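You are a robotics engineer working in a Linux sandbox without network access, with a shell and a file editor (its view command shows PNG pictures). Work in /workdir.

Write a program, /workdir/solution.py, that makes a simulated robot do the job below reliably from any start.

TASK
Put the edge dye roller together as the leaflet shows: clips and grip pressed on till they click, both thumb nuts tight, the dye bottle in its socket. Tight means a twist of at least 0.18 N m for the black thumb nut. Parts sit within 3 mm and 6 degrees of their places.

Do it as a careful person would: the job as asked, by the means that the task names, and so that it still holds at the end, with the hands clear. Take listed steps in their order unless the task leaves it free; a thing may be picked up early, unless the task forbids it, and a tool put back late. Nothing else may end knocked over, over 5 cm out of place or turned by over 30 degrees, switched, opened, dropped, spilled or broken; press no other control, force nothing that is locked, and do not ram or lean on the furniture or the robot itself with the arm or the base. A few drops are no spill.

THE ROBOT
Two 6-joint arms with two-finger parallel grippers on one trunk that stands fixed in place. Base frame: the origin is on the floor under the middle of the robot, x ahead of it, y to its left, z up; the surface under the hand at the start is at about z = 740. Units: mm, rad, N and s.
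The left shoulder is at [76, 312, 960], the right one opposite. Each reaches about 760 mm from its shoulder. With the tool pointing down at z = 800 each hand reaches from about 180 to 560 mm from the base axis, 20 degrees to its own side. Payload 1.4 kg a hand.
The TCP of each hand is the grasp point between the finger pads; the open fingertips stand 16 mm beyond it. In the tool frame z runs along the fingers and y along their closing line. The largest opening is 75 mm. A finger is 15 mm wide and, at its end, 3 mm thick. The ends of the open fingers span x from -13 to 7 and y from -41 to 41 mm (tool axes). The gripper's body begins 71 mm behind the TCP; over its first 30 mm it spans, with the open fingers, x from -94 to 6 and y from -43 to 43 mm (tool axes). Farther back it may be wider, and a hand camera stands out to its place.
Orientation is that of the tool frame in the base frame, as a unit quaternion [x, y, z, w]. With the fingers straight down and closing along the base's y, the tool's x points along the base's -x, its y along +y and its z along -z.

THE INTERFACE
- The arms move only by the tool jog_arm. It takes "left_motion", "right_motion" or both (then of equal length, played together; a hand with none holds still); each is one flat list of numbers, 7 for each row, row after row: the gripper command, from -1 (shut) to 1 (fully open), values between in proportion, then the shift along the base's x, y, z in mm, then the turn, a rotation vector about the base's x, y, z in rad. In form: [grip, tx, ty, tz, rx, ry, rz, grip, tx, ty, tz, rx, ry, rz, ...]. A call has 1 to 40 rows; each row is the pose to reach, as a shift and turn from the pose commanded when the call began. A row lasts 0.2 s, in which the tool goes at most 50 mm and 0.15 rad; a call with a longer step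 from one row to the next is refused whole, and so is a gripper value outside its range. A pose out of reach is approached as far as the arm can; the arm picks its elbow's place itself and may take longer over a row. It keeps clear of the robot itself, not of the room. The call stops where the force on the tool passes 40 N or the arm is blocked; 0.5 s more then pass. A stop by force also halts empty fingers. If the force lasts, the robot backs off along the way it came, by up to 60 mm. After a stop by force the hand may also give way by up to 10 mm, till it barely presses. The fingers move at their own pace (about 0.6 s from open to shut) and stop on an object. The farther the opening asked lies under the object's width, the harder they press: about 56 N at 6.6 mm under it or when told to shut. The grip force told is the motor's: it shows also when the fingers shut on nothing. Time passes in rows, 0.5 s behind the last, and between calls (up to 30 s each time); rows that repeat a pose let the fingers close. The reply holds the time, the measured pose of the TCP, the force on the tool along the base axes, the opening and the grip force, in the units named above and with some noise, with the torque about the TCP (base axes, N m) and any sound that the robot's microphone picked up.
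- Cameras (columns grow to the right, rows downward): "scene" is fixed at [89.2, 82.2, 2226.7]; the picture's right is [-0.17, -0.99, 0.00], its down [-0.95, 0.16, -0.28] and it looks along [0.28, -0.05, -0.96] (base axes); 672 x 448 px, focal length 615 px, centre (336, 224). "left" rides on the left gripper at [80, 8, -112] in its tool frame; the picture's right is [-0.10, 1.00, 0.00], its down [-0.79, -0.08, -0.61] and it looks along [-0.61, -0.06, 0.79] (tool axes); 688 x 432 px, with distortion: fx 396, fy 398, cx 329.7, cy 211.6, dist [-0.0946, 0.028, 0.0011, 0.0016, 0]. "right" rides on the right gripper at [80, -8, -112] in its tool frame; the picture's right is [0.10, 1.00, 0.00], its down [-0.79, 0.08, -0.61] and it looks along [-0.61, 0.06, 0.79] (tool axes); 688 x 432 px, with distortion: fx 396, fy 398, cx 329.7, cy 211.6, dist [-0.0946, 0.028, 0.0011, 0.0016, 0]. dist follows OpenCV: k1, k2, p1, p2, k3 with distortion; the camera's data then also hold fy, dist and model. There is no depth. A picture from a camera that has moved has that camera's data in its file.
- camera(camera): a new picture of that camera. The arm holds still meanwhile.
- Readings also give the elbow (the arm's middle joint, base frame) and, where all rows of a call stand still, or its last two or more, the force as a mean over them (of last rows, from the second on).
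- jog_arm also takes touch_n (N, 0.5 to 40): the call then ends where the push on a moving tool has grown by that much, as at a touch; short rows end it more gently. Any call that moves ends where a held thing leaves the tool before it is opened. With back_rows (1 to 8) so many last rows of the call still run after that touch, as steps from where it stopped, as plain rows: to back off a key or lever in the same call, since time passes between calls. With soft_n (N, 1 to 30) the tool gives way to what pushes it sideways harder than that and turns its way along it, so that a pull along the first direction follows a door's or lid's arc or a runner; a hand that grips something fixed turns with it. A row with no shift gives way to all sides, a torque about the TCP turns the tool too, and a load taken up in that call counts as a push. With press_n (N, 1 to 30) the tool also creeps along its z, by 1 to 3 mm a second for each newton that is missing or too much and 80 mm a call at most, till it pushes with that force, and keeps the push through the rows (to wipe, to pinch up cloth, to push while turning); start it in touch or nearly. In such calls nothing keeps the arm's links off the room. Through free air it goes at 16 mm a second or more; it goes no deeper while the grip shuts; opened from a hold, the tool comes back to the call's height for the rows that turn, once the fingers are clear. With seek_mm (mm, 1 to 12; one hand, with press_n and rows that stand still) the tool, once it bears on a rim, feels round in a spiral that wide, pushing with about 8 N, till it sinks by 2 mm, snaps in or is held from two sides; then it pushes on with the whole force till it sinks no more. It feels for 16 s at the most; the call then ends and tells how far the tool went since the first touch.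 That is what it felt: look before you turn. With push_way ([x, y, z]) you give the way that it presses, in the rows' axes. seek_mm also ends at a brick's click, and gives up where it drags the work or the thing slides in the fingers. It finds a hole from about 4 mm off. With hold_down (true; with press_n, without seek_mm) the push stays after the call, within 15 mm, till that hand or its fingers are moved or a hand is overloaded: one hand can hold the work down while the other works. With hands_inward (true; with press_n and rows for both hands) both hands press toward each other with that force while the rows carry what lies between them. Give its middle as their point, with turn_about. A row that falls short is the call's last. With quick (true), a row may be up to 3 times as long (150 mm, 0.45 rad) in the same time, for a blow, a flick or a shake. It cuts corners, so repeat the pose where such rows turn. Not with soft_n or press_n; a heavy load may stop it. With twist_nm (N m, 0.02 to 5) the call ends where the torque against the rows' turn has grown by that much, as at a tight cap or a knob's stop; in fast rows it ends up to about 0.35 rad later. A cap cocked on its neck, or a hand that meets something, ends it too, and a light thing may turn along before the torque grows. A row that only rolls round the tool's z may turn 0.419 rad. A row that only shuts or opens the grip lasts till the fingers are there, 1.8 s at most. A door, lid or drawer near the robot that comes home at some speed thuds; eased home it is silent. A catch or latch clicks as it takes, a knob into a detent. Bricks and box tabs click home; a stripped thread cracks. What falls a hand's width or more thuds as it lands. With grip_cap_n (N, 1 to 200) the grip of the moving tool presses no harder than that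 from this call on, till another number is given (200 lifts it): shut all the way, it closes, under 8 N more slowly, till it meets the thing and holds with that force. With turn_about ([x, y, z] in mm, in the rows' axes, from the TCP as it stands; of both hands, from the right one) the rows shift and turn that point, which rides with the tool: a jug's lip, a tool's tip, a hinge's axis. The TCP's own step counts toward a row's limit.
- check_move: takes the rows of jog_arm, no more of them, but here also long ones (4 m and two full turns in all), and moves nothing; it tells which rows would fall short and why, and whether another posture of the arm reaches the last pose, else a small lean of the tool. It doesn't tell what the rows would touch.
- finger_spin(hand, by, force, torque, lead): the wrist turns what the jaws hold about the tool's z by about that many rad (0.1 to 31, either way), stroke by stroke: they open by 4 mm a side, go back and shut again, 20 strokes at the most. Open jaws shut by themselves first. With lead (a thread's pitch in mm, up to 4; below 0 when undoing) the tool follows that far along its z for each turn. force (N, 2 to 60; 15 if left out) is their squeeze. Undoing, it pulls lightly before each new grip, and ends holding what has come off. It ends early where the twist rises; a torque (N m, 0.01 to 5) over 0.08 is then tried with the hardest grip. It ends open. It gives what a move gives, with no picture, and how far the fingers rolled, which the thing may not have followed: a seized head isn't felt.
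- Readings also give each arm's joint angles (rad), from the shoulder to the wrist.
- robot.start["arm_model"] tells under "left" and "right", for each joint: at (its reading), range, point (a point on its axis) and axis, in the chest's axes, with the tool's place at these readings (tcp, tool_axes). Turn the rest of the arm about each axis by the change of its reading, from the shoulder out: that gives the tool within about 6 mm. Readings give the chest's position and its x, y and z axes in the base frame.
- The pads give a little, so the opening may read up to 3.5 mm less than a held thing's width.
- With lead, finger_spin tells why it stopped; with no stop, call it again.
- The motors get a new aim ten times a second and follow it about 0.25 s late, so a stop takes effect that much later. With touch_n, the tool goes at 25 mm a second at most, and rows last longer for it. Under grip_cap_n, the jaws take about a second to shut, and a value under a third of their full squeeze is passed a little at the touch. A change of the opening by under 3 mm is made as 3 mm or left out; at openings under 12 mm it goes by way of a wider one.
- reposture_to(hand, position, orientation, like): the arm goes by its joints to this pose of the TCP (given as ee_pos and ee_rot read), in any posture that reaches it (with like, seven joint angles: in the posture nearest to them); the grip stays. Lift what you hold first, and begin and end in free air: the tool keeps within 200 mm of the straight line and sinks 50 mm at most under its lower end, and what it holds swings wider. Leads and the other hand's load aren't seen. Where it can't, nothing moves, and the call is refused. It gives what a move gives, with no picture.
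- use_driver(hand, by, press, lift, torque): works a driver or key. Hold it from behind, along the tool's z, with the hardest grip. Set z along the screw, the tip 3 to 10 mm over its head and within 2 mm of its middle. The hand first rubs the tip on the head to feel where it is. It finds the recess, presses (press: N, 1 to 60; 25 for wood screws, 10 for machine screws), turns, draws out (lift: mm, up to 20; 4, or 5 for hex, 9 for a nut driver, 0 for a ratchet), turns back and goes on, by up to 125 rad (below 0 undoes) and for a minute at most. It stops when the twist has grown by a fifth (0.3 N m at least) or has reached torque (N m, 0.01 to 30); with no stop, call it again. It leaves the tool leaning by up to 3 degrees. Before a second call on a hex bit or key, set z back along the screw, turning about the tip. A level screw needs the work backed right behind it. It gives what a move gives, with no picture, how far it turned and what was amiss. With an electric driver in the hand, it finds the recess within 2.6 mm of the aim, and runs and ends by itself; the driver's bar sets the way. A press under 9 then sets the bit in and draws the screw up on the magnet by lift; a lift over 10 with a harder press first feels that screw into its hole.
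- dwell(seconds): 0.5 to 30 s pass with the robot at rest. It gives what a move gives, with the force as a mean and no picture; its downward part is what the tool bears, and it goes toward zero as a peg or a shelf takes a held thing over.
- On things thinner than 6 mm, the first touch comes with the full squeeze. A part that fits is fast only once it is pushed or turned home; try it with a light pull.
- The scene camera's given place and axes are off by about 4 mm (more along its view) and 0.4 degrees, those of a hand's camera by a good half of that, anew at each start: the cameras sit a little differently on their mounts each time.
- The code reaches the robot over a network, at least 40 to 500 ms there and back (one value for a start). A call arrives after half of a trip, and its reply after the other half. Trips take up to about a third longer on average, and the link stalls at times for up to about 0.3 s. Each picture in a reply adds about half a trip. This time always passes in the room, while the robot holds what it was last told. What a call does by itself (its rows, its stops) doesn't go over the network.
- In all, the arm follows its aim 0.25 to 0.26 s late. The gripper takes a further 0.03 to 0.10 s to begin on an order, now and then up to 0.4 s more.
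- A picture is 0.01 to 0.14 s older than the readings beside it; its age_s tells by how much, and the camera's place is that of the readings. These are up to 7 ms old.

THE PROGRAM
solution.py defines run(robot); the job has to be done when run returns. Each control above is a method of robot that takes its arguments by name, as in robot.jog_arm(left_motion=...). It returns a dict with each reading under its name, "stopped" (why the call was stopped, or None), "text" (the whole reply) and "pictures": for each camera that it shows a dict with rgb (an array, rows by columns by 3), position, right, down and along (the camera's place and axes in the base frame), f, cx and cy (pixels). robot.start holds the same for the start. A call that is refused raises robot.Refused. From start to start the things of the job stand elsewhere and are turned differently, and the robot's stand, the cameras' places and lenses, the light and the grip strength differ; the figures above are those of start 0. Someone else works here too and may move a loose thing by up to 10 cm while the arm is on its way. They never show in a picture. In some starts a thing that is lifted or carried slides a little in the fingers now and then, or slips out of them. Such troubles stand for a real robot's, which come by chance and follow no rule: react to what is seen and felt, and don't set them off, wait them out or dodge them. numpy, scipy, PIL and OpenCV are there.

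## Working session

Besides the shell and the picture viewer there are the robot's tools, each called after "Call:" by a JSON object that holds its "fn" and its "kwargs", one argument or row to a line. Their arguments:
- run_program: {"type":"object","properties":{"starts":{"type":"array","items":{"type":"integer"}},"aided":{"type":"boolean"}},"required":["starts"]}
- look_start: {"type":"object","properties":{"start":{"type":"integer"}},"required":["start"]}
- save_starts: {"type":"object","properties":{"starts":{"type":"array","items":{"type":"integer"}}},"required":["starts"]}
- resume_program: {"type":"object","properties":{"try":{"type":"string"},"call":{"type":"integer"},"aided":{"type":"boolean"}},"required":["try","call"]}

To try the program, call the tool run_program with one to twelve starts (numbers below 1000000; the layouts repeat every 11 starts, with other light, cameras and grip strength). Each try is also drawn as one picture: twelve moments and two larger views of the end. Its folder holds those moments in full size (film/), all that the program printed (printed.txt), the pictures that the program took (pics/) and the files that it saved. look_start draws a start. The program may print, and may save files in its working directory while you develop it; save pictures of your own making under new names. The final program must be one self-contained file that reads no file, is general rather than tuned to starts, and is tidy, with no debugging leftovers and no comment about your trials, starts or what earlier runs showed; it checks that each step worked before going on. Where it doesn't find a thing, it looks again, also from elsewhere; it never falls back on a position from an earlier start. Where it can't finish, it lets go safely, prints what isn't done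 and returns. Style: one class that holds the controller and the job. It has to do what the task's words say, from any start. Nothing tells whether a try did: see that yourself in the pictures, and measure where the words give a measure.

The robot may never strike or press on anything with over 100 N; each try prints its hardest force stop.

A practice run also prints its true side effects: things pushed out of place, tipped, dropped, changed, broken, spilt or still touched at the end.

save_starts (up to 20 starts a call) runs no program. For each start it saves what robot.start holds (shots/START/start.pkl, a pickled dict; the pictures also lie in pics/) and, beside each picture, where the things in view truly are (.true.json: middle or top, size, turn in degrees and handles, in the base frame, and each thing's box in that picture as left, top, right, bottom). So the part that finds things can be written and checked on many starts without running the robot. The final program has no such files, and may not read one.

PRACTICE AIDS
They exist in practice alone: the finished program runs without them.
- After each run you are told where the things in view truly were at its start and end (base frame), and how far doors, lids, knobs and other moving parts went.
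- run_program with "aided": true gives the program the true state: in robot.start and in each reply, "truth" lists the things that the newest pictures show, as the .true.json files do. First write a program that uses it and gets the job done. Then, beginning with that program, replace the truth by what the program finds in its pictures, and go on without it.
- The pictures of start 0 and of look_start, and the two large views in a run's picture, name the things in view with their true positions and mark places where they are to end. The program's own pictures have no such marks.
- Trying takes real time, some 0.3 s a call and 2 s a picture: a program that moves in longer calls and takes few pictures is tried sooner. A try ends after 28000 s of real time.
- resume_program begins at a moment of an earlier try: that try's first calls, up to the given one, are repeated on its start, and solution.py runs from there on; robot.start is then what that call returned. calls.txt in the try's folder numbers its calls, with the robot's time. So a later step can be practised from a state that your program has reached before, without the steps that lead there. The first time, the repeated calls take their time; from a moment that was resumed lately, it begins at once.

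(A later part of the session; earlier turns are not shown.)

```bash
cd /workdir; sed -n 1,400p src/e_job.py
```

```text
# ---------------------------------------------------------------- the job

CRUISE = TABLE + 125
GONE, SEEN, SURE = 0.27, 0.4, 0.52
PICK_GAP, RELEASE_GAP = 6.0, 4.0
SKEWS = [frame(12 * Z, rot(rad(tilt))) @ frame(-12 * Z)
         for tilt in sorted(product(range(-21, 22, 7), (0, LEAN_STEP / 2), range(-21, 22, 7)), key=norm)]
PECKS = lattice((-8, -8, 0), (8, 8, 0), 0.5)[:, :2]
MOST_TRIM = np.repeat((5.0, rad(1)), 3)
RAKE = 70.0
FIRM_TWIST = 0.33
PATIENCE = 16


class Job:
    """Keeps an estimate of the arms and of everything on the table, and puts the roller together."""

    def __init__(self, robot):
        self.robot = robot
        self.rng = np.random.default_rng(0)
        self.things = []
        self.spread = np.diag(np.r_[FLAW_DOUBT, FLAW_DOUBT, np.zeros(6 * 20)])
        self.arms = [self.new_arm('left', 1, slice(0, FLAWS)), self.new_arm('right', -1, slice(FLAWS, 2 * FLAWS))]
        self.overview = None
        self.hints = {}
        self.heard = []
        self.halt = ''
        self.setbacks = 0

    def new_arm(self, name, side, slot):
        start = self.robot.start
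        read = frame(start[name + '_ee_pos'], Rotation.from_quat(start[name + '_ee_rot']).as_matrix())
        picture = start['pictures'][name]
        given = inv(read) @ given_camera(picture)
        gains = white_balance(picture, given_camera(picture))
        opening = start[name + '_gripper_width']
        return Record(name=name, side=side, slot=slot, shoulder=np.add(start['chest position'], (60, 300 * side, 0)),
                      read=read, aim=read, opening=opening, asked=WIDEST, force=ORIGIN, torque=ORIGIN,
                      flaws=np.zeros(FLAWS), trim=np.zeros(6), given=given, gains=[gains], load=None, width=0.0,
                      parked=False,
                      mount=fitted_mount(dict(picture, levels=picture['rgb'] * gains), given, opening, self.rng))

    # ------------------------------------------------------------ what is where
    # One Kalman filter holds the errors of both arms' readings and of every thing's pose.
    # The pose of a held thing is kept in the tool frame.

    def tool(self, arm):
        """Where the hand truly is."""
        return nudged(arm.read, flaw_basis(arm.shoulder, arm.read) @ arm.flaws)

    def pose_of(self, thing):
        return thing.pose if thing.arm is None else self.tool(thing.arm) @ thing.pose

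    def known(self, sort):
        return [thing for thing in self.things if thing.sort is sort]

    def loose(self, sort):
        return [thing for thing in self.known(sort) if thing.seat is None]

    @property
    def base(self):
        return self.known(BASE)[0]

    def standing(self, *but):
        """The things that no hand holds, as placed shapes."""
        return [(t.sort.form, t.pose) for t in self.things if t.arm is None and not any(t is b for b in but)]

    def add(self, sort, pose, own_doubt, on=None):
        first = min(set(range(2 * FLAWS, len(self.spread), 6)) - {t.slot.start for t in self.things})
        thing = Record(sort=sort, pose=pose, slot=slice(first, first + 6), arm=None, seat=None, finished=False,
                       agreement=0.0)
        self.things.append(thing)
        self.tie(thing, self.riding(pose, on), own_doubt)
        return thing

    def forget(self, thing):
        self.things = [t for t in self.things if t is not thing]
        self.tie(thing, self.riding(thing.pose, None), 0)

    def riding(self, pose, on):
        """How the error of a pose follows from the state, where it rides on a thing or an arm."""
        rows = np.zeros((6, len(self.spread)))
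        if any(on is arm for arm in self.arms):
            rows[:, on.slot] = lever(pose[:3, 3] - self.tool(on)[:3, 3]) @ flaw_basis(on.shoulder, on.read)
        elif on is not None:
            rows[:, on.slot] = lever(pose[:3, 3] - on.pose[:3, 3])
        return rows

    def tie(self, thing, rows, own_doubt):
        shared = rows @ self.spread
        self.spread[thing.slot], self.spread[:, thing.slot] = shared, shared.T
        self.spread[thing.slot, thing.slot] = shared @ rows.T + own_doubt

    def loosen(self, thing, more_doubt):
        self.spread[thing.slot, thing.slot] += more_doubt

    def relative(self, arm, thing):
        """How the error of a thing's pose, as the arm's camera would see it, follows from the state."""
        if thing.arm is arm:
            rows = self.riding(None, None)
            rows[:, thing.slot] = in_axes(self.tool(arm))
            return rows
        return self.riding(thing.pose, thing) - self.riding(thing.pose, arm)

    def fuse(self, view, thing, fit):
        rows = self.relative(view.arm, thing)
        prior = rows @ self.spread @ rows.T
        ray = unit(fit.pose[:3, 3] - self.camera_of(view.arm)[:3, 3])
        floor = doubt(0.15, 0.15, 12 / thing.sort.radius + 0.05, 12 / thing.sort.radius + 0.05)
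        floor[:3, :3] += max(0.5, 25 / thing.sort.radius) ** 2 * np.outer(ray, ray)
        soften = inv(np.eye(6) + fit.information @ floor)
        pull = soften @ (inv(prior) + fit.information) @ gap(fit.pose, self.pose_of(thing))
        gain = self.spread @ rows.T @ inv(np.eye(6) + soften @ fit.information @ prior)
        change = gain @ pull
        self.spread -= gain @ soften @ fit.information @ rows @ self.spread
        self.spread = (self.spread + self.spread.T) / 2
        for arm in self.arms:
            arm.flaws = arm.flaws + change[arm.slot]
        for each in self.things:
            twist, axis = change[each.slot], each.pose[:3, :3] @ each.sort.axis * each.sort.round
            each.pose = nudged(each.pose, np.r_[twist[:3], twist[3:] - axis * (axis @ twist[3:])])

    def absorb(self, reply):
        for arm in self.arms:
            read = frame(reply[arm.name + '_ee_pos'], Rotation.from_quat(reply[arm.name + '_ee_rot']).as_matrix())
            moved = distance(read, arm.read)
            keep = np.r_[np.ones(FLAWS - 6), [np.exp(-moved / 150 - min(moved / 15, 0.15))] * 6]
            arm.flaws = arm.flaws * keep
            self.spread[arm.slot] *= keep[:, None]
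            self.spread[:, arm.slot] *= keep
            self.spread[arm.slot, arm.slot] += np.diag(FLAW_DOUBT * (1 - keep ** 2))
            arm.read, arm.opening = read, reply[arm.name + '_gripper_width']
            arm.force, arm.torque = (np.array(reply[arm.name + key]) for key in ('_wrist_force', '_ft_torque'))

    # ------------------------------------------------------------ moving
    # Goals are true poses; arm.aim is the present command, and arm.trim what commands have been found to lack.

    def room(self, arm, poses):
        """How much room the arm has left to its limits, with the hand truly at these poses."""
        shift = arm.flaws[10:13] - mid_flaws(*arm.shoulder)[1][:3] @ arm.flaws[:10]
        return inverse(arm.shoulder + shift, poses, arm.flaws[:6])[1]

    def command_for(self, arm, goal, push=ORIGIN, sway=0.0):
        """The command that brings the hand to a true pose and makes it push (N) and twist (N mm) there.

        sway: how far to lean on each joint besides, as a multiple of what its friction takes up."""
        read = nudged(goal, -flaw_basis(arm.shoulder, goal) @ arm.flaws)
        wrench = np.r_[push, ORIGIN][:6]
        if arm.load:
            weight = Z * arm.load.sort.weight
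            wrench += np.r_[weight, np.cross(goal[:3, :3] @ carry(arm.load.pose, arm.load.sort.middle), weight)]
        q = inverse(arm.shoulder, read)[0]
        give = jacobian(arm.shoulder, q).T @ wrench / 1000 / STIFFNESS + DRAG * sway
        return nudged(read, gap(forward(arm.shoulder, q + give), forward(arm.shoulder, q)) + arm.trim)

    def send(self, arm, commands, **options):
        """Plays commands, one a row; tells whether the arm went all the way."""
        rows = []
        for command in commands:
            before = rows[-1] if rows else arm.aim
            count = int(distance(command, before) / 44) + 1
            rows += [nudged(before, gap(command, before) * (k + 1) / count) for k in range(count)]
        arm.parked = False
        for first in range(0, len(rows), 40):
            motion = [float(v) for row in rows[first:first + 40]
                      for v in (2 * arm.asked / WIDEST - 1, *gap(row, arm.aim))]
            reply = self.robot.jog_arm(**{arm.name + '_motion': motion}, **options)
            self.absorb(reply)
            self.heard.append(str(reply.get('heard')))
            self.halt = str(reply['stopped'] or '')
            stopped = self.halt or 'out of reach' in reply['text']
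            arm.aim = arm.read if stopped else rows[:first + 40][-1]
            self.check_grip(arm)
            if stopped:
                return False
        return True

    def check_grip(self, arm):
        """Notices by the fingers' opening that a held part has slipped out or round."""
        if arm.load and abs(arm.opening - arm.width) > np.clip(arm.width / 2, 0.5, 3):
            if arm.opening < 0.5:
                self.lose(arm.load, 'has slipped out')
            arm.width = arm.opening
            raise RuntimeError(f'the {arm.load.sort.name} has slipped in the fingers')

    def planned(self, arm):
        """The true pose that the present command aims for."""
        here = self.tool(arm)
        return nudged(here, gap(arm.aim, self.command_for(arm, here)))

    def rock_through(self, arm, *stations):
        """Goes by stations of (pose, push, rows), rocking the joints so that their friction doesn't bend the way."""
        path = [arm.aim]
        for pose, push, rows in stations:
            start, end = path[-1], self.command_for(arm, pose, push)
            path += [nudged(start, gap(end, start) * (k + 1) / rows) for k in range(rows)]
        path = path[1:] + [end] * 3
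        rock = gap(self.command_for(arm, pose, push, 1.3), end)
        return self.send(arm, [nudged(command, rock * (-1) ** (left + 1) * min(1, left / 3))
                               for command, left in zip(path, reversed(range(len(path))))])

    def creep(self, arm, goal, pace=3.0, push=ORIGIN):
        """Goes slowly and straight to a pose, at pace mm a row."""
        rows = int(distance(arm.aim, self.command_for(arm, goal, push)) / pace) + 1
        return self.rock_through(arm, (goal, push, int(np.clip(rows, 2, 36))))

    def rise(self, arm, height):
        self.creep(arm, within_reach(arm.shoulder, shifted(self.tool(arm), height * Z)), pace=5)

    def settle(self, arm, goal, within=1.0):
        """Goes straight to a pose in free air, and corrects till it is there."""
        for _ in range(2):
            command = self.command_for(arm, goal)
            lead = line_to(arm.aim, command, 12) if distance(arm.aim, command) > 6 else []
            shake = [self.command_for(arm, goal, sway=sway) for sway in (1.8, -1.5, 1.2, -0.9, 0.6, 0)]
            if not self.send(arm, lead + shake):
                break
            off = gap(self.tool(arm), goal)
            arm.trim = np.clip(arm.trim - off * (0.7 if norm(off[:3]) > 2.5 else 0.45), -MOST_TRIM, MOST_TRIM)
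            if norm(off * (1, 1, 0.5, 50, 50, 50)) < within:
                break

    def bulk(self, arm):
        """Points on the hand and what it holds, in the tool frame."""
        if arm.load:
            return np.r_[skin(arm.opening), carry(arm.load.pose, arm.load.sort.form.rows[::3, 0])]
        return np.r_[skin(arm.opening), skin(arm.asked)]

    def raised(self, arm, pose):
        """The pose, lifted clear of what stands below it and brought within reach."""
        points = carry(pose, self.bulk(arm))
        lack = (height_at(self.maps()[-1], points) - points[:, 2]).max()
        return within_reach(arm.shoulder, shifted(pose, Z * max(lack, 0)))

    def travel(self, arm, goal):
        """Goes up as far as needed, across and down to a pose, with the other arm out of the way."""
        for other in self.arms:
            if other is not arm and not other.parked and not self.is_home(arm, goal):
                self.park(other)
        for _ in range(3):
            start = self.planned(arm)
            q0, q1 = inverse(arm.shoulder, np.array([start, goal]))[0]
            ends = [forward(arm.shoulder, q0 + (q1 - q0) * s) for s in np.linspace(0, 1, 9)]
            length = sum(map(distance, ends, ends[1:]))
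            across = np.array([forward(arm.shoulder, q0 + (q1 - q0) * s) for s in np.r_[0, eased(length, 38)]])
            points = self.bulk(arm) @ across[:, :3, :3].transpose(0, 2, 1) + across[:, None, :3, 3]
            ground = height_at(self.maps()[-1], points) + (14 if length > 60 else 0)
            if norm((goal - start)[:2, 3]) > 130:
                ground = np.maximum(ground, CRUISE)
            lack = (ground - points[..., 2]).max(axis=1)
            level = (across[:, 2, 3] + lack)[lack > 0].max(initial=0)
            across[:, 2, 3] = np.maximum(across[:, 2, 3], level)
            path = list(across[1:])
            if level > start[2, 3] + 1:
                path = line_to(start, across[0], 30) + path
            if level > goal[2, 3] + 1:
                path += line_to(across[-1], goal, 24)
            commands = [within_reach(arm.shoulder, self.command_for(arm, pose)) for pose in path]
            if self.send(arm, commands) or distance(arm.read, commands[-1]) < 20:
                return
            self.rise(arm, 40)
        raise RuntimeError(f'the {arm.name} arm is blocked')

    def home(self, arm):
        return frame(arm.shoulder + (120, 330 * arm.side, 70), aimed(70 * arm.side, 15, 0))

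    def is_home(self, arm, pose):
        return distance(pose, self.home(arm)) < 1

    def park(self, arm):
        if not arm.parked:
            self.travel(arm, self.home(arm))
            arm.parked = True

    def maps(self, *but):
        return height_maps(self.standing(*but))

    def open_to(self, arm, opening, commands=(), **options):
        """Opens or shuts the fingers, and then plays commands."""
        arm.asked = float(np.clip(opening, 0, WIDEST))
        return self.send(arm, [arm.aim, *commands], **options)

    # ------------------------------------------------------------ seeing

    def camera_of(self, arm):
        return self.tool(arm) @ arm.mount

    def snap(self, arm):
        picture = self.robot.camera(camera=arm.name)['pictures'][arm.name]
        arm.read = given_camera(picture) @ inv(arm.given)
        if len(arm.gains) < 7 and picture['along'][2] < -0.6:
            arm.gains.append(white_balance(picture, self.camera_of(arm)))
        return Record(arm=arm, picture=dict(picture, levels=picture['rgb'] * np.median(arm.gains, axis=0).astype('f')))

    def around(self, arm, but=None):
        """Everything but one thing that can show in the arm's camera, as placed shapes."""
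        return hand_items(self.tool(arm), arm.opening) + [
            (t.sort.form, self.pose_of(t)) for t in self.things if t is not but]

    def fit_of(self, view, thing, more_doubt, seed=None, form=None):
        rows = self.relative(view.arm, thing)
        spread = rows @ self.spread @ rows.T + rows[:, thing.slot] @ more_doubt @ rows[:, thing.slot].T
        return align(view.picture, self.camera_of(view.arm), form or thing.sort.form, self.pose_of(thing), spread,
                     self.around(view.arm, thing), self.rng, seed)

    def measure(self, view, thing, seed=None, form=None):
        """Corrects the estimate by a thing's edges; gives how well they agree, 0 if it is out of sight."""
        fit = self.fit_of(view, thing, np.zeros((6, 6)), seed, form)
        thing.agreement = fit.agreement if fit else 0.0
        if thing.agreement > (GONE if thing.arm else SEEN):
            self.fuse(view, thing, fit)
        return thing.agreement

    def search_wider(self, view, thing, more_doubt):
        """Takes a fit that lies farther off than expected, if it is better by the more the farther it lies."""
        fit = self.fit_of(view, thing, more_doubt)
        if fit and fit.agreement > thing.agreement + 0.04 + min(norm(gap(fit.pose, self.pose_of(thing))[:3]), 8) / 100:
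            thing.agreement = fit.agreement
            if fit.agreement > SEEN:
                self.loosen(thing, more_doubt)
                self.fuse(view, thing, fit)

    def look(self, arm, *wanted, but=None):
        """Takes a picture, and measures the wanted things after the largest others in it."""
        view = self.snap(arm)
        camera, marks = self.camera_of(arm), []
        for thing in self.things:
            if thing.arm is None and not any(thing is w for w in (but, *wanted)):
                pixels, depth = project(view.picture, camera, carry(thing.pose, thing.sort.form.corners))
                size = in_frame(view.picture, pixels, depth).mean() * thing.sort.radius / max(depth.mean(), 100)
                if size > 0.08 and depth.mean() < 420:
                    marks.append((size, thing))
        for thing in [t for _, t in sorted(marks, key=lambda m: -m[0])[:3]] + list(wanted):
            self.measure(view, thing)
        return view

    def go_and_look(self, spot, *wanted, away=230, side=0, but=None):
        """Looks at a spot from a free place, in a new direction each time that side is another number."""
        best, heights, screens = [], self.maps()[-1], self.standing(but, *wanted)
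        patch = spot + lattice((-12, -12, 0), (12, 12, 0), 12)
        for arm in (arm for arm in self.arms if arm.load is None):
            azimuth, points = heading(spot - arm.shoulder), skin(WIDEST)
            for pitch in (-15, 0, 12, 24, 36):
                for roll in (-70, -35, 0, 35, 70):
                    R = aimed(azimuth, pitch, roll)
                    ray = R @ unit((-0.5, 0, 0.86))
                    for back in range(away, away + 160, 15):
                        pose = frame(spot - ray * back - R @ arm.mount[:3, 3], R)
                        placed = carry(pose, points)
                        if (placed[:, 2] > np.maximum(height_at(heights, placed) + 12, self.lowest_safe())).all():
                            hidden = (first_hits(screens, spot - ray * back, patch)[0] < 1 - 20 / back).mean()
                            cost = (back / 60 + abs(ray[2] + 0.8) * 12 + abs(roll - 45 * side) / 25 + 8 * hidden
                                    + 1.5 * arm.parked + norm(spot - arm.shoulder) / 100)
                            if self.room(arm, pose) > 0.06:
                                best.append((cost, arm, pose))
                            break
        if not best:
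            raise RuntimeError('a place cannot be looked at')
        _, arm, pose = min(best, key=lambda b: b[0])
        arm.asked = WIDEST
        self.travel(arm, pose)
        return self.look(arm, *wanted, but=but)

    def lowest_safe(self):
        """How low a hand may go over ground that has not been looked at."""
        return TABLE + 55 if self.known(BOTTLE) and all(map(self.known, FIXTURES)) else CRUISE

    def floor_at(self, point):
        for thing in self.things:
            if thing.sort in FIXTURES:
                slab = thing.sort.form.solids[0].corners.max(axis=0)
                if (np.abs(carry(inv(thing.pose), point)[:2]) < slab[:2]).all():
                    return TABLE + slab[2]
        return TABLE

    def scenery(self, sort):
        """The placed shapes that a part of a sort cannot be, and those that it may lie on."""
        ground = [t for t in self.things if t.sort in FIXTURES and sort not in FIXTURES]
        return self.standing(*ground), [(t.sort.form, t.pose) for t in ground]

    def recognise(self, view, sort, spot, reach, hints=()):
        """The best fit of a part that is not known yet within reach of a spot, lying flat or else askew."""
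        arm, picture, fixture = view.arm, view.picture, sort in FIXTURES
        camera, others, (hiding, ground) = self.camera_of(arm), self.around(arm), self.scenery(sort)
        found = scan(picture, camera, sort, stances(sort, 6 if fixture else 15), spot[:2] - reach, spot[:2] + reach,
                     hand_items(self.tool(arm), arm.opening) + hiding, ground)
        explained = traced(picture, camera, hiding + ground, 3)

        def credit(pose):
            """Less than 1 where a part would be largely hidden, borrow others' edges or pass through them."""
            item = (sort.laden, pose)
            u, v = outline(picture, camera, *item, others + [item]).pixels.round().astype(int).T
            own = (~explained[v, u]).sum() / (len(outline(picture, camera, *item, [item], -1000).pixels) + 1)
            return min(1.0, 0.4 + own) * (1 - 4 * overlap(*item, hiding + ground))

        def tried(pose, own_doubt):
            rows = self.riding(pose, arm)
            fit = align(picture, camera, sort.laden, pose, own_doubt + rows @ self.spread @ rows.T, others, self.rng, pose)
```

```bash
cd /workdir; sed -n 400,790p src/e_job.py
```

```text
            fit = align(picture, camera, sort.laden, pose, own_doubt + rows @ self.spread @ rows.T, others, self.rng, pose)
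            if not fit or not self.in_range(carry(fit.pose, sort.middle)) or any(
                    norm(carry(fit.pose, sort.middle) - carry(t.pose, sort.middle)) < 0.7 * sort.radius
                    for t in self.known(sort)):
                return []
            score = fit.agreement * (1 if fixture else credit(fit.pose))
            return [Record(fit=fit, guess=pose, own_doubt=own_doubt, score=score)]

        flat = []
        for _, pose in distinct(found, sort, 3 if fixture else 7 + reach // 20, sort.radius / 2, 25):
            ray = carry(pose, sort.middle) - camera[:3, 3]
            floor = self.floor_at(carry(pose, sort.middle) + ray * 9 / ray[2])
            flat += tried(shifted(pose, ray * (floor - TABLE) / ray[2]), doubt(6, 0.4, 0.3, 7))
        flat.sort(key=lambda f: -f.fit.agreement)
        heights = self.maps()[-1]
        askew = [f for each in flat[:0 if fixture else 3 + reach // 40]
                 if height_at(heights, carry(each.fit.pose, sort.form.corners)).max() > TABLE + MARGINS[-1] + 2
                 for f in tried(each.fit.pose, doubt(5, 5, 9, 5)) if lowest(sort.form, f.fit.pose) > TABLE - 6]
        hinted = [f for pose in hints for f in tried(pose, doubt(3, 0.9, 1.5, 3))]
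        return max(hinted + flat + askew, key=lambda f: f.score - 0.06 * (f.own_doubt[2, 2] > 1), default=None)

    def adopt(self, view, sort, found):
        thing = self.add(sort, found.guess, found.own_doubt + doubt(30, 0, 0, 10))
        self.measure(view, thing, found.fit.pose, sort.laden)
        return thing

    def leads(self, sort):
        """Places where the scene camera shows something like that part, which no known thing accounts for."""
        if self.overview is None:
            for arm in self.arms:
                self.park(arm)
            picture = self.robot.camera(camera='scene')['pictures']['scene']
            self.overview = dict(picture, levels=picture['rgb'] * white_balance(picture, given_camera(picture)))
        turns = stances(sort, 6 if sort in FIXTURES else 15 if sort.radius > 30 else 45)
        found = scan(self.overview, given_camera(self.overview), sort, turns, *WORK_AREA, *self.scenery(sort))
        spots = [carry(pose, sort.middle) for _, pose in distinct(found, sort, 12, max(30, sort.radius * 0.7))]
        return [spot for spot in spots if self.in_range(spot)][:6]

    def in_range(self, spot):
        return WORK_AREA[0, 0] - 20 < spot[0] and min(norm(spot - arm.shoulder) for arm in self.arms) < 755

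    def places_to_look(self, sort, hints):
        for pose in hints:
            yield carry(pose, sort.middle), 50, 0
        for pose in hints[-1:]:
            yield carry(pose, sort.middle), 130, 1
            self.overview = None
        for spot in self.leads(sort):
            yield spot, 45, (self.setbacks + 1) % 3 - 1
        for spot in lattice((310, -600, TABLE), (710, 600, TABLE), 200):
            yield spot, 130, -1

    def find(self, sort):
        """Looks for one more thing of a sort: where it was last, where the scene camera shows its like, everywhere."""
        hints = self.hints.get(sort.name, ())
        least = SEEN + 0.1 * (sort in (CHEEK, PLATE))
        for spot, reach, side in self.places_to_look(sort, hints):
            if not self.in_range(spot):
                continue
            view = self.go_and_look(spot, away=int(200 + sort.radius / 2 + reach / 2), side=side)
            found = self.recognise(view, sort, spot, reach, hints)
            if not found or found.score < least:
                continue
            thing = self.adopt(view, sort, found)
            for rider, place in sort.riders:
                self.add(rider, thing.pose @ frame(place), doubt(1.0, 0.4, 0.6, 0.8), thing)
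            if sort in FIXTURES and found.score > SURE:
                return
            spot = carry(thing.pose, sort.middle)
            view = self.go_and_look(spot, thing, away=int(190 + sort.radius / 2), side=side - 1 if side > -1 else 1)
            if sort in FIXTURES or thing.agreement > max(least + 0.03, found.score - 0.15, 0.95 - found.score):
                return
            self.forget(thing)
            found = self.recognise(view, sort, spot, 35)
            if found and found.score > (SEEN if norm(misplacement(sort, found.fit.pose, thing.pose)[:3]) < 5
                                        else SURE + 2 * (least - SEEN)):
                self.adopt(view, sort, found)
                return
        self.overview = None
        raise RuntimeError(f'no {sort.name} can be found')

    # ------------------------------------------------------------ planning

    def grasp_costs(self, sort, grasps, poses, maps, finger_gap, steepest, run_up=ORIGIN):
        """What it costs to hold a part, by pose, arm, grasp and spin of the part."""
        turned = np.array(poses)[:, None] @ sort.spins
        local = np.array([g.pose for g in grasps])
        own, widths, spots = (np.array(v) for v in zip(*[(g.cost, g.pinch.width, g.spot) for g in grasps]))
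        up = turned[..., 2, :3]
        n, s, g = np.nonzero((np.abs(up @ local[:, :3, 1].T) < np.sin(rad(steepest)))
                             & (up @ local[:, :3, 2].T < -0.2) & np.isfinite(own))
        tools = turned[n, s] @ local[g]
        before = tools.copy()
        before[:, :3, 3] += run_up
        above = before.copy()
        above[:, 2, 3] += 25
        room = np.array([np.min([self.room(arm, p) for p in (tools, before, above)], axis=0) for arm in self.arms])
        free = np.zeros(len(tools))
        for width in set(widths):
            k = np.flatnonzero((widths[g] == width) & (room.max(axis=0) > 0.03))
            points = np.r_[skin(min(width + 2 * finger_gap, WIDEST)), skin(width)[:2 * len(FINGER_SKIN):2]]
            free[k] = clearance(maps, tools[k], points)
            if abs(run_up[1]) > 1:
                free[k] = np.minimum(free[k], clearance(maps, before[k], points))
        overhang = np.einsum('kij,kj->ki', turned[n, s, :3, :3], sort.middle - spots[g])
        twist = sort.weight * (np.cross(overhang, Z) * tools[:, :3, 1]).sum(axis=1)
        cost = (own[g] + np.interp(free, (0, *MARGINS), (np.inf, 5, 1.6, 0.4, 0)) + (twist / 25) ** 2
                + 2 * (1 + tools[:, 2, 2]) + 4 * tools[:, 2, 1] ** 2
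                + np.where(room > 0.03, 40 * np.maximum(0.25 - room, 0) ** 2 + 0.03 / np.maximum(room, 0.03), np.inf))
        table = np.full((len(turned), 2, len(grasps), len(sort.spins)), np.inf, np.float32)
        table[n, :, g, s] = np.nan_to_num(cost.T, nan=np.inf, posinf=np.inf)
        return table

    def best_spins(self, *how):
        table = self.grasp_costs(*how)
        return table.min(axis=3), table.argmin(axis=3)

    def free_spots(self, thing, maps):
        """A few places on the bare table, with room around them, to set a part down."""
        room = cv2.distanceTransform((maps[0] < TABLE + 2).astype(np.uint8), cv2.DIST_L2, 3)
        spots = lattice((290, -520, TABLE), (560, 520, TABLE), 15)
        wide = height_at(room, spots) - thing.sort.radius
        in_the_way = np.exp(-((spots[:, 1] - self.base.pose[1, 3]) / 130) ** 2) * (thing.sort is BOTTLE)
        worth = np.minimum(wide, 65) - np.abs(spots[:, 1]) / 25 - np.abs(spots[:, 0] - 380) / 8 - 40 * in_the_way
        chosen = []
        for k in np.argsort(-worth):
            if wide[k] > 25 and len(chosen) < 4 and all(norm(spots[k] - other) > 130 for other in chosen):
                chosen.append(spots[k])
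        return chosen

    def first_grasps(self, thing, grasps, maps):
        """What it costs to take a part up, by arm and grasp; with the part's spin and the hand's skew for each.

        A small part that can hardly be reached is pinched askew, to bring it nearer."""
        sort = thing.sort
        if thing.arm:
            cost = np.full((2, len(grasps)), np.inf)
            cost[int(thing.arm is self.arms[1]), -1] = 0
            return cost, np.zeros(cost.shape, int), np.zeros(cost.shape, int)
        tables = [self.best_spins(sort, grasps, [thing.pose], maps, PICK_GAP, 22 if sort.radius < 45 else 37)]
        for skew in SKEWS[1:] if sort.radius < 60 else ():
            extra = 3 + np.square(np.degrees(norm(rotvec(skew))) / 9)
            if min(costs.min() for costs, _ in tables) < extra + 5:
                break
            askew = [Record(pose=g.pose @ skew, pinch=g.pinch, spot=g.spot,
                            cost=g.cost + extra if g.pinch.cost < 1 else np.inf) for g in grasps]
            tables.append(self.best_spins(sort, askew, [thing.pose], maps, PICK_GAP + 1, 32))
        costs, spins = (np.concatenate(both) for both in zip(*tables))
        costs = costs + self.rng.uniform(0, 1.5 * self.setbacks, costs.shape)
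        best = costs.argmin(axis=0)
        return costs.min(axis=0), np.take_along_axis(spins, best[None], 0)[0], best

    def plan(self, thing, seat, aside=False, without=None):
        """The first move on the cheapest way of a part to its seat, by way of the table where it must be.

        aside: the first move has to end on the table; without: a thing to think away."""
        sort, maps = thing.sort, self.maps(thing, without)
        grasps = grasps_of(sort)
        if thing.arm:
            grasps = grasps + [Record(pose=inv(thing.pose), pinch=Record(width=thing.arm.width), spot=sort.middle, cost=0)]
        start, spin, skew = self.first_grasps(thing, grasps, maps)
        goals = [shifted(self.seat_pose(sort, seat), sort.drop * Z)]
        (fit,), (end_spin,) = self.best_spins(sort, grasps, goals, maps, RELEASE_GAP, 46, -sort.way * (sort.entry + 6))
        total = np.where((skew > 0) | aside, np.inf, start + fit)
        a, g = np.unravel_index(total.argmin(), total.shape)
        goal, cost = goals[0] @ sort.spins[end_spin[a, g]], total[a, g]
        spots = self.free_spots(thing, maps) if cost > 14 else ()
        if len(spots):
            goals = [resting(sort, R, spot) for spot in spots for R in stances(sort, 30, fallen=False)]
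            take, spins = self.best_spins(sort, grasps, goals, maps, PICK_GAP, 8)
            leans = round(360 / LEAN_STEP)
            tips = (0, -1, 1, -2, 2) if sort in LOOSE or sort is GRIP else (0,)
            index = np.arange(len(grasps))
            like = np.array([np.where(index < len(sort.grasps), index // leans * leans + (index + k) % leans, index)
                             for k in tips])
            put = take[:, :, like] + 0.7 * np.square(tips)[:, None]
            to_go = fit
            for _ in range(3):
                onward = put.min(axis=2) + 10 + np.minimum((take + to_go).min(axis=(1, 2)), 1000)[:, None, None]
                to_go = np.minimum(fit, onward.min(axis=0))
            if (start + onward).min() < min(cost, np.inf if aside else 1000):
                n, a, g = np.unravel_index((start + onward).argmin(), onward.shape)
                other = like[put[n, a, :, g].argmin(), g]
                goal = goals[n] @ sort.spins[spins[n, a, other]] @ grasps[other].pose @ inv(grasps[g].pose)
                goal, cost, seat = shifted(goal, Z * (TABLE - lowest(sort.form, goal))), (start + onward).min(), None
        if not np.isfinite(cost):
            return None
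        return Record(thing=thing, arm=self.arms[a], grasp=grasps[g], spin=sort.spins[spin[a, g]],
                      skew=SKEWS[skew[a, g]], goal=goal, end_spin=sort.spins[end_spin[a, g]], seat=seat, cost=cost)

    def hosts(self, sort, seat):
        """The fitted parts that are to take a part."""
        return [t for t in self.known(sort.host) if t.seat is not None and (len(sort.seats) == 1 or t.seat == seat)]

    def seat_pose(self, sort, seat):
        """Where a part is to go, given how far ahead or back the parts that take it have come to sit."""
        offsets = [misplacement(host.sort, host.pose, self.base.pose @ host.sort.seats[host.seat])[:3]
                   @ self.base.pose[:3, 0] for host in self.hosts(sort, seat)]
        return self.base.pose @ shifted(sort.seats[seat], X * np.mean(offsets or 0))

    def off_seat(self, thing, seat):
        """The twist from a part's seat to where it is."""
        return misplacement(thing.sort, self.pose_of(thing), self.seat_pose(thing.sort, seat))

    def before_seat(self, thing, seat):
        """How far a part is before a seat, and its shift to the side of the way in, in the base's axes."""
        off = self.off_seat(thing, seat)[:3] @ self.base.pose[:3, :3]
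        height = -off @ thing.sort.way
        return height, off + height * thing.sort.way

    def is_at(self, thing, seat, within):
        height, aside = self.before_seat(thing, seat)
        return norm(aside) < 6 and -5 < height < within

    def way_in(self, sort):
        return self.base.pose[:3, :3] @ sort.way

    # ------------------------------------------------------------ taking and letting go

    def stand_off(self, arm, pose, back=45):
        """Goes to where the camera overlooks what a hand at that pose would reach."""
        self.travel(arm, self.raised(arm, shifted(pose, 10 * Z - back * pose[:3, 2])))

    def over(self, thing, tool):
        """The tool pose, moved up along its pads till the fingertips clear a part."""
        top = carry(thing.pose, thing.sort.form.corners)[:, 2].max()
        height = np.clip(top - carry(tool, FINGER_SKIN)[:, 2].min() + 5, 8, 45)
        return shifted(tool, height * unit(Z - tool[2, 1] * tool[:3, 1]))

    def lose(self, thing, why):
        """Gives a part up as missing, and keeps the poses where it most likely is."""
        sort, hints = thing.sort, [self.pose_of(thing)]
        if thing.arm:
            thing.arm.load = None
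            places = [thing.origin] + [self.seat_pose(sort, seat) for seat in range(len(sort.seats))]
            hints = ([pose for pose in places if norm((pose - hints[0])[:2, 3]) < 30]
                     + [resting(sort, hints[0][:3, :3], np.r_[carry(hints[0], sort.middle)[:2], TABLE])])
        self.hints[sort.name] = hints
        self.forget(thing)
        raise RuntimeError(f'the {sort.name} {why}')

    def expect(self, arm, thing, least):
        """Measures a standing part, searching wider if need be; gives it up if it isn't there."""
        view = self.look(arm, thing)
        if thing.agreement < SURE:
            self.search_wider(view, thing, doubt(4, 1.5, 1.5, 4))
        if thing.agreement < least:
            self.lose(thing, 'is not where it was')

    def opening_round(self, thing, tool, width, least):
        """How far to open the fingers round a width of a part: well clear of it, where there is room."""
        maps = self.maps(thing)
        openings = [min(width + 2 * each, WIDEST) for each in (12, 9, least)]
        return next((each for each in openings if clearance(maps, tool[None], skin(each))[0] > 2), openings[-1])

    def close_in(self, arm, thing, grasp, width):
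        """Brings the open fingers to a pose, given in a standing part's frame, round a width of it."""
        arm.asked = WIDEST
        self.stand_off(arm, self.over(thing, thing.pose @ grasp))
        self.loosen(thing, doubt(1.5, 0.3, 0.5, 1.5) * (thing.seat is None))
        self.expect(arm, thing, SEEN)
        arm.asked = self.opening_round(thing, thing.pose @ grasp, width, PICK_GAP)
        self.travel(arm, self.over(thing, thing.pose @ grasp))
        self.settle(arm, self.over(thing, thing.pose @ grasp), within=1.5)
        self.expect(arm, thing, GONE)
        self.creep(arm, thing.pose @ grasp)
        for _ in range(3):
            self.look(arm, thing)
            if norm(gap(self.tool(arm), thing.pose @ grasp) * (1, 1, 1, 40, 40, 40)) < 1.7:
                break
            self.settle(arm, thing.pose @ grasp)

    def slide_doubt(self, thing, slide, twist):
        """The covariance of a held part's pose after it may have slid in the pads, mostly the way it is loaded."""
        carried = lever(thing.pose[:3, 3] - (0, 0, 9))
        spread = np.diag(np.r_[0.3 * slide, 0.2 + slide / 20, 0.3 * slide,
                               rad((0.3 + twist / 12, twist, 0.3 + twist / 12))] ** 2)
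        ways = np.array([Z, self.way_in(thing.sort)]) @ self.tool(thing.arm)[:3, :3] * (slide, 0, slide)
        spread[:3, :3] += ways.T @ ways / 2
        return carried @ spread @ carried.T

    def take_hold(self, arm, thing, pinch):
        """Shuts the fingers, which squares the part to the pads as far as the opening shows it."""
        pose, thing.origin = inv(self.tool(arm)) @ thing.pose, thing.pose
        point, axis = carry(pose, pinch.point), pose[:3, :3] @ pinch.axis
        squaring = rotvec(swing(axis, Y * np.sign(axis[1])))
        self.open_to(arm, 0)
        if not max(pinch.width - 4.5, 0.5) < arm.opening < pinch.width + 2 + 16 * norm(squaring):
            self.lose(thing, 'was missed')
        unsure = squaring * (0.5 if arm.opening > pinch.width + 0.3 else 0.1)
        R = rot(squaring - unsure) @ pose[:3, :3]
        thing.pose, thing.arm, thing.best = frame(point * (1, 0, 1) - R @ pinch.point, R), arm, 0.0
        arm.load, arm.width = thing, arm.opening
        unsure = lever(-R @ pinch.point) @ np.r_[ORIGIN, unsure]
        shift = 0.5 + thing.sort.radius / 40 + norm(unsure[3:]) * 8
        self.tie(thing, self.riding(None, None), self.slide_doubt(thing, 0.5, 2.0) + np.outer(unsure, unsure)
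                 + np.diag(np.square([shift, 0.3, shift, *rad([0.5] * 3)])))

    def check_hold(self, thing, *wanted, slide=1.0):
        """Measures a held part, and what lies beyond it; searches wider if it shows worse than it did."""
        self.loosen(thing, self.slide_doubt(thing, slide, 1.5 * slide))
        view = self.look(thing.arm, thing, *wanted)
        if thing.agreement < max(SEEN, thing.best - 0.1):
            self.search_wider(view, thing, self.slide_doubt(thing, 5, 12))
        thing.best = max(thing.best - 0.04, thing.agreement)

    def draw_out(self, thing):
        """Takes a held part straight out of the seat that it is at, or else straight up."""
        sort = thing.sort
        at_seat = any(self.is_at(thing, seat, sort.entry + 4) for seat in range(len(sort.seats)))
        self.creep(thing.arm, shifted(self.tool(thing.arm), 22 * (-self.way_in(sort) if at_seat else Z)))

    def grip(self, move):
        thing, pinch = move.thing, move.grasp.pinch
        thing.pose = thing.pose @ move.spin
        self.close_in(move.arm, thing, move.grasp.pose @ move.skew, pinch.width + 6 * norm(rotvec(move.skew)))
        self.take_hold(move.arm, thing, pinch)

    def pick(self, move):
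        self.grip(move)
        self.draw_out(move.thing)
        self.check_hold(move.thing)

    def unload(self, thing):
        """Counts a held part as standing where it is."""
        arm = thing.arm
        rows = self.riding(self.pose_of(thing), arm) + self.relative(arm, thing)
        thing.pose, thing.arm, arm.load = self.pose_of(thing), None, None
        self.tie(thing, rows, doubt(0.8, 0.8, 1.2, 1.2))

    def let_go(self, arm, thing):
        """Takes the push off, opens the fingers and draws them away from a part."""
        if thing.arm:
            self.unload(thing)
        tool = self.tool(arm)
        if arm.asked == 0:
            self.send(arm, line_to(arm.aim, self.command_for(arm, tool), 15))
            self.open_to(arm, self.opening_round(thing, tool, arm.opening + 1, RELEASE_GAP))
        self.creep(arm, within_reach(arm.shoulder, self.over(thing, tool)))
        self.stand_off(arm, self.planned(arm), 35)
        self.open_to(arm, WIDEST)

    def touch_down(self, thing):
        """Lowers a held part till it bears on something, and leaves it there to be found anew."""
        arm = thing.arm
        for _ in range(30):
            before = self.tool(arm)[2, 3]
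            self.creep(arm, shifted(self.planned(arm), -6 * Z), pace=2)
            if self.tool(arm)[2, 3] - self.planned(arm)[2, 3] > 3.5 and before - self.tool(arm)[2, 3] < 3:
                break
        self.let_go(arm, thing)
        self.hints[thing.sort.name] = [thing.pose]
        self.forget(thing)

    def set_down(self, thing, goal):
        arm = thing.arm
        self.travel(arm, self.raised(arm, shifted(goal @ inv(thing.pose), 20 * Z)))
        self.check_hold(thing, slide=2)
        self.settle(arm, self.raised(arm, goal @ inv(thing.pose)), within=2)
        self.touch_down(thing)

    def put_aside(self, thing):
        """Brings a part, held or not, to a free place on the table."""
        if thing.arm:
            self.draw_out(thing)
            self.check_hold(thing, slide=3)
        move = self.plan(thing, 0, aside=True)
        if not thing.arm:
            if move is None:
                raise RuntimeError(f'the {thing.sort.name} cannot be reached')
            self.pick(move)
        self.set_down(thing, move.goal if move else thing.origin)

    def best_hook(self, thing, arm):
        """Where the shut fingers can get behind a part, and the pull from there; None if there is no such place."""
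        middle, points, others = carry(thing.pose, thing.sort.middle), skin(0), self.maps(thing)
        azimuth, floor = heading(middle - arm.shoulder), lowest(thing.sort.form, thing.pose)
        hooks = []
        for veer in (0, -30, 30, -60, 60):
            way = turn(Z, azimuth + veer) @ -X
            passage = np.array([shifted(thing.pose, way * RAKE * s + 4 * Z) for s in (0.4, 0.7, 1)])
            if not clearance(others, passage, thing.sort.form.rows[:, 0]).all():
                continue
            for pitch, roll, behind in product(range(10, 66, 5), range(-90, 91, 45), range(6, 70, 3)):
                R = aimed(azimuth, pitch, roll)
                tip = middle - way * behind - R @ (-2, 0, FINGERTIP)
                pose = frame(np.r_[tip[:2], floor + 4.2 - (FINGER_SKIN * (1, 0, 1) @ R[2]).min() + 2 * abs(R[2, 1])], R)
                hooks.append((pose, way * RAKE, abs(veer) / 30 + behind / 10 + self.rng.uniform(0, self.setbacks / 2)))
        if not hooks:
            return None
        poses, pulls, costs = (np.array(each) for each in zip(*hooks))
```

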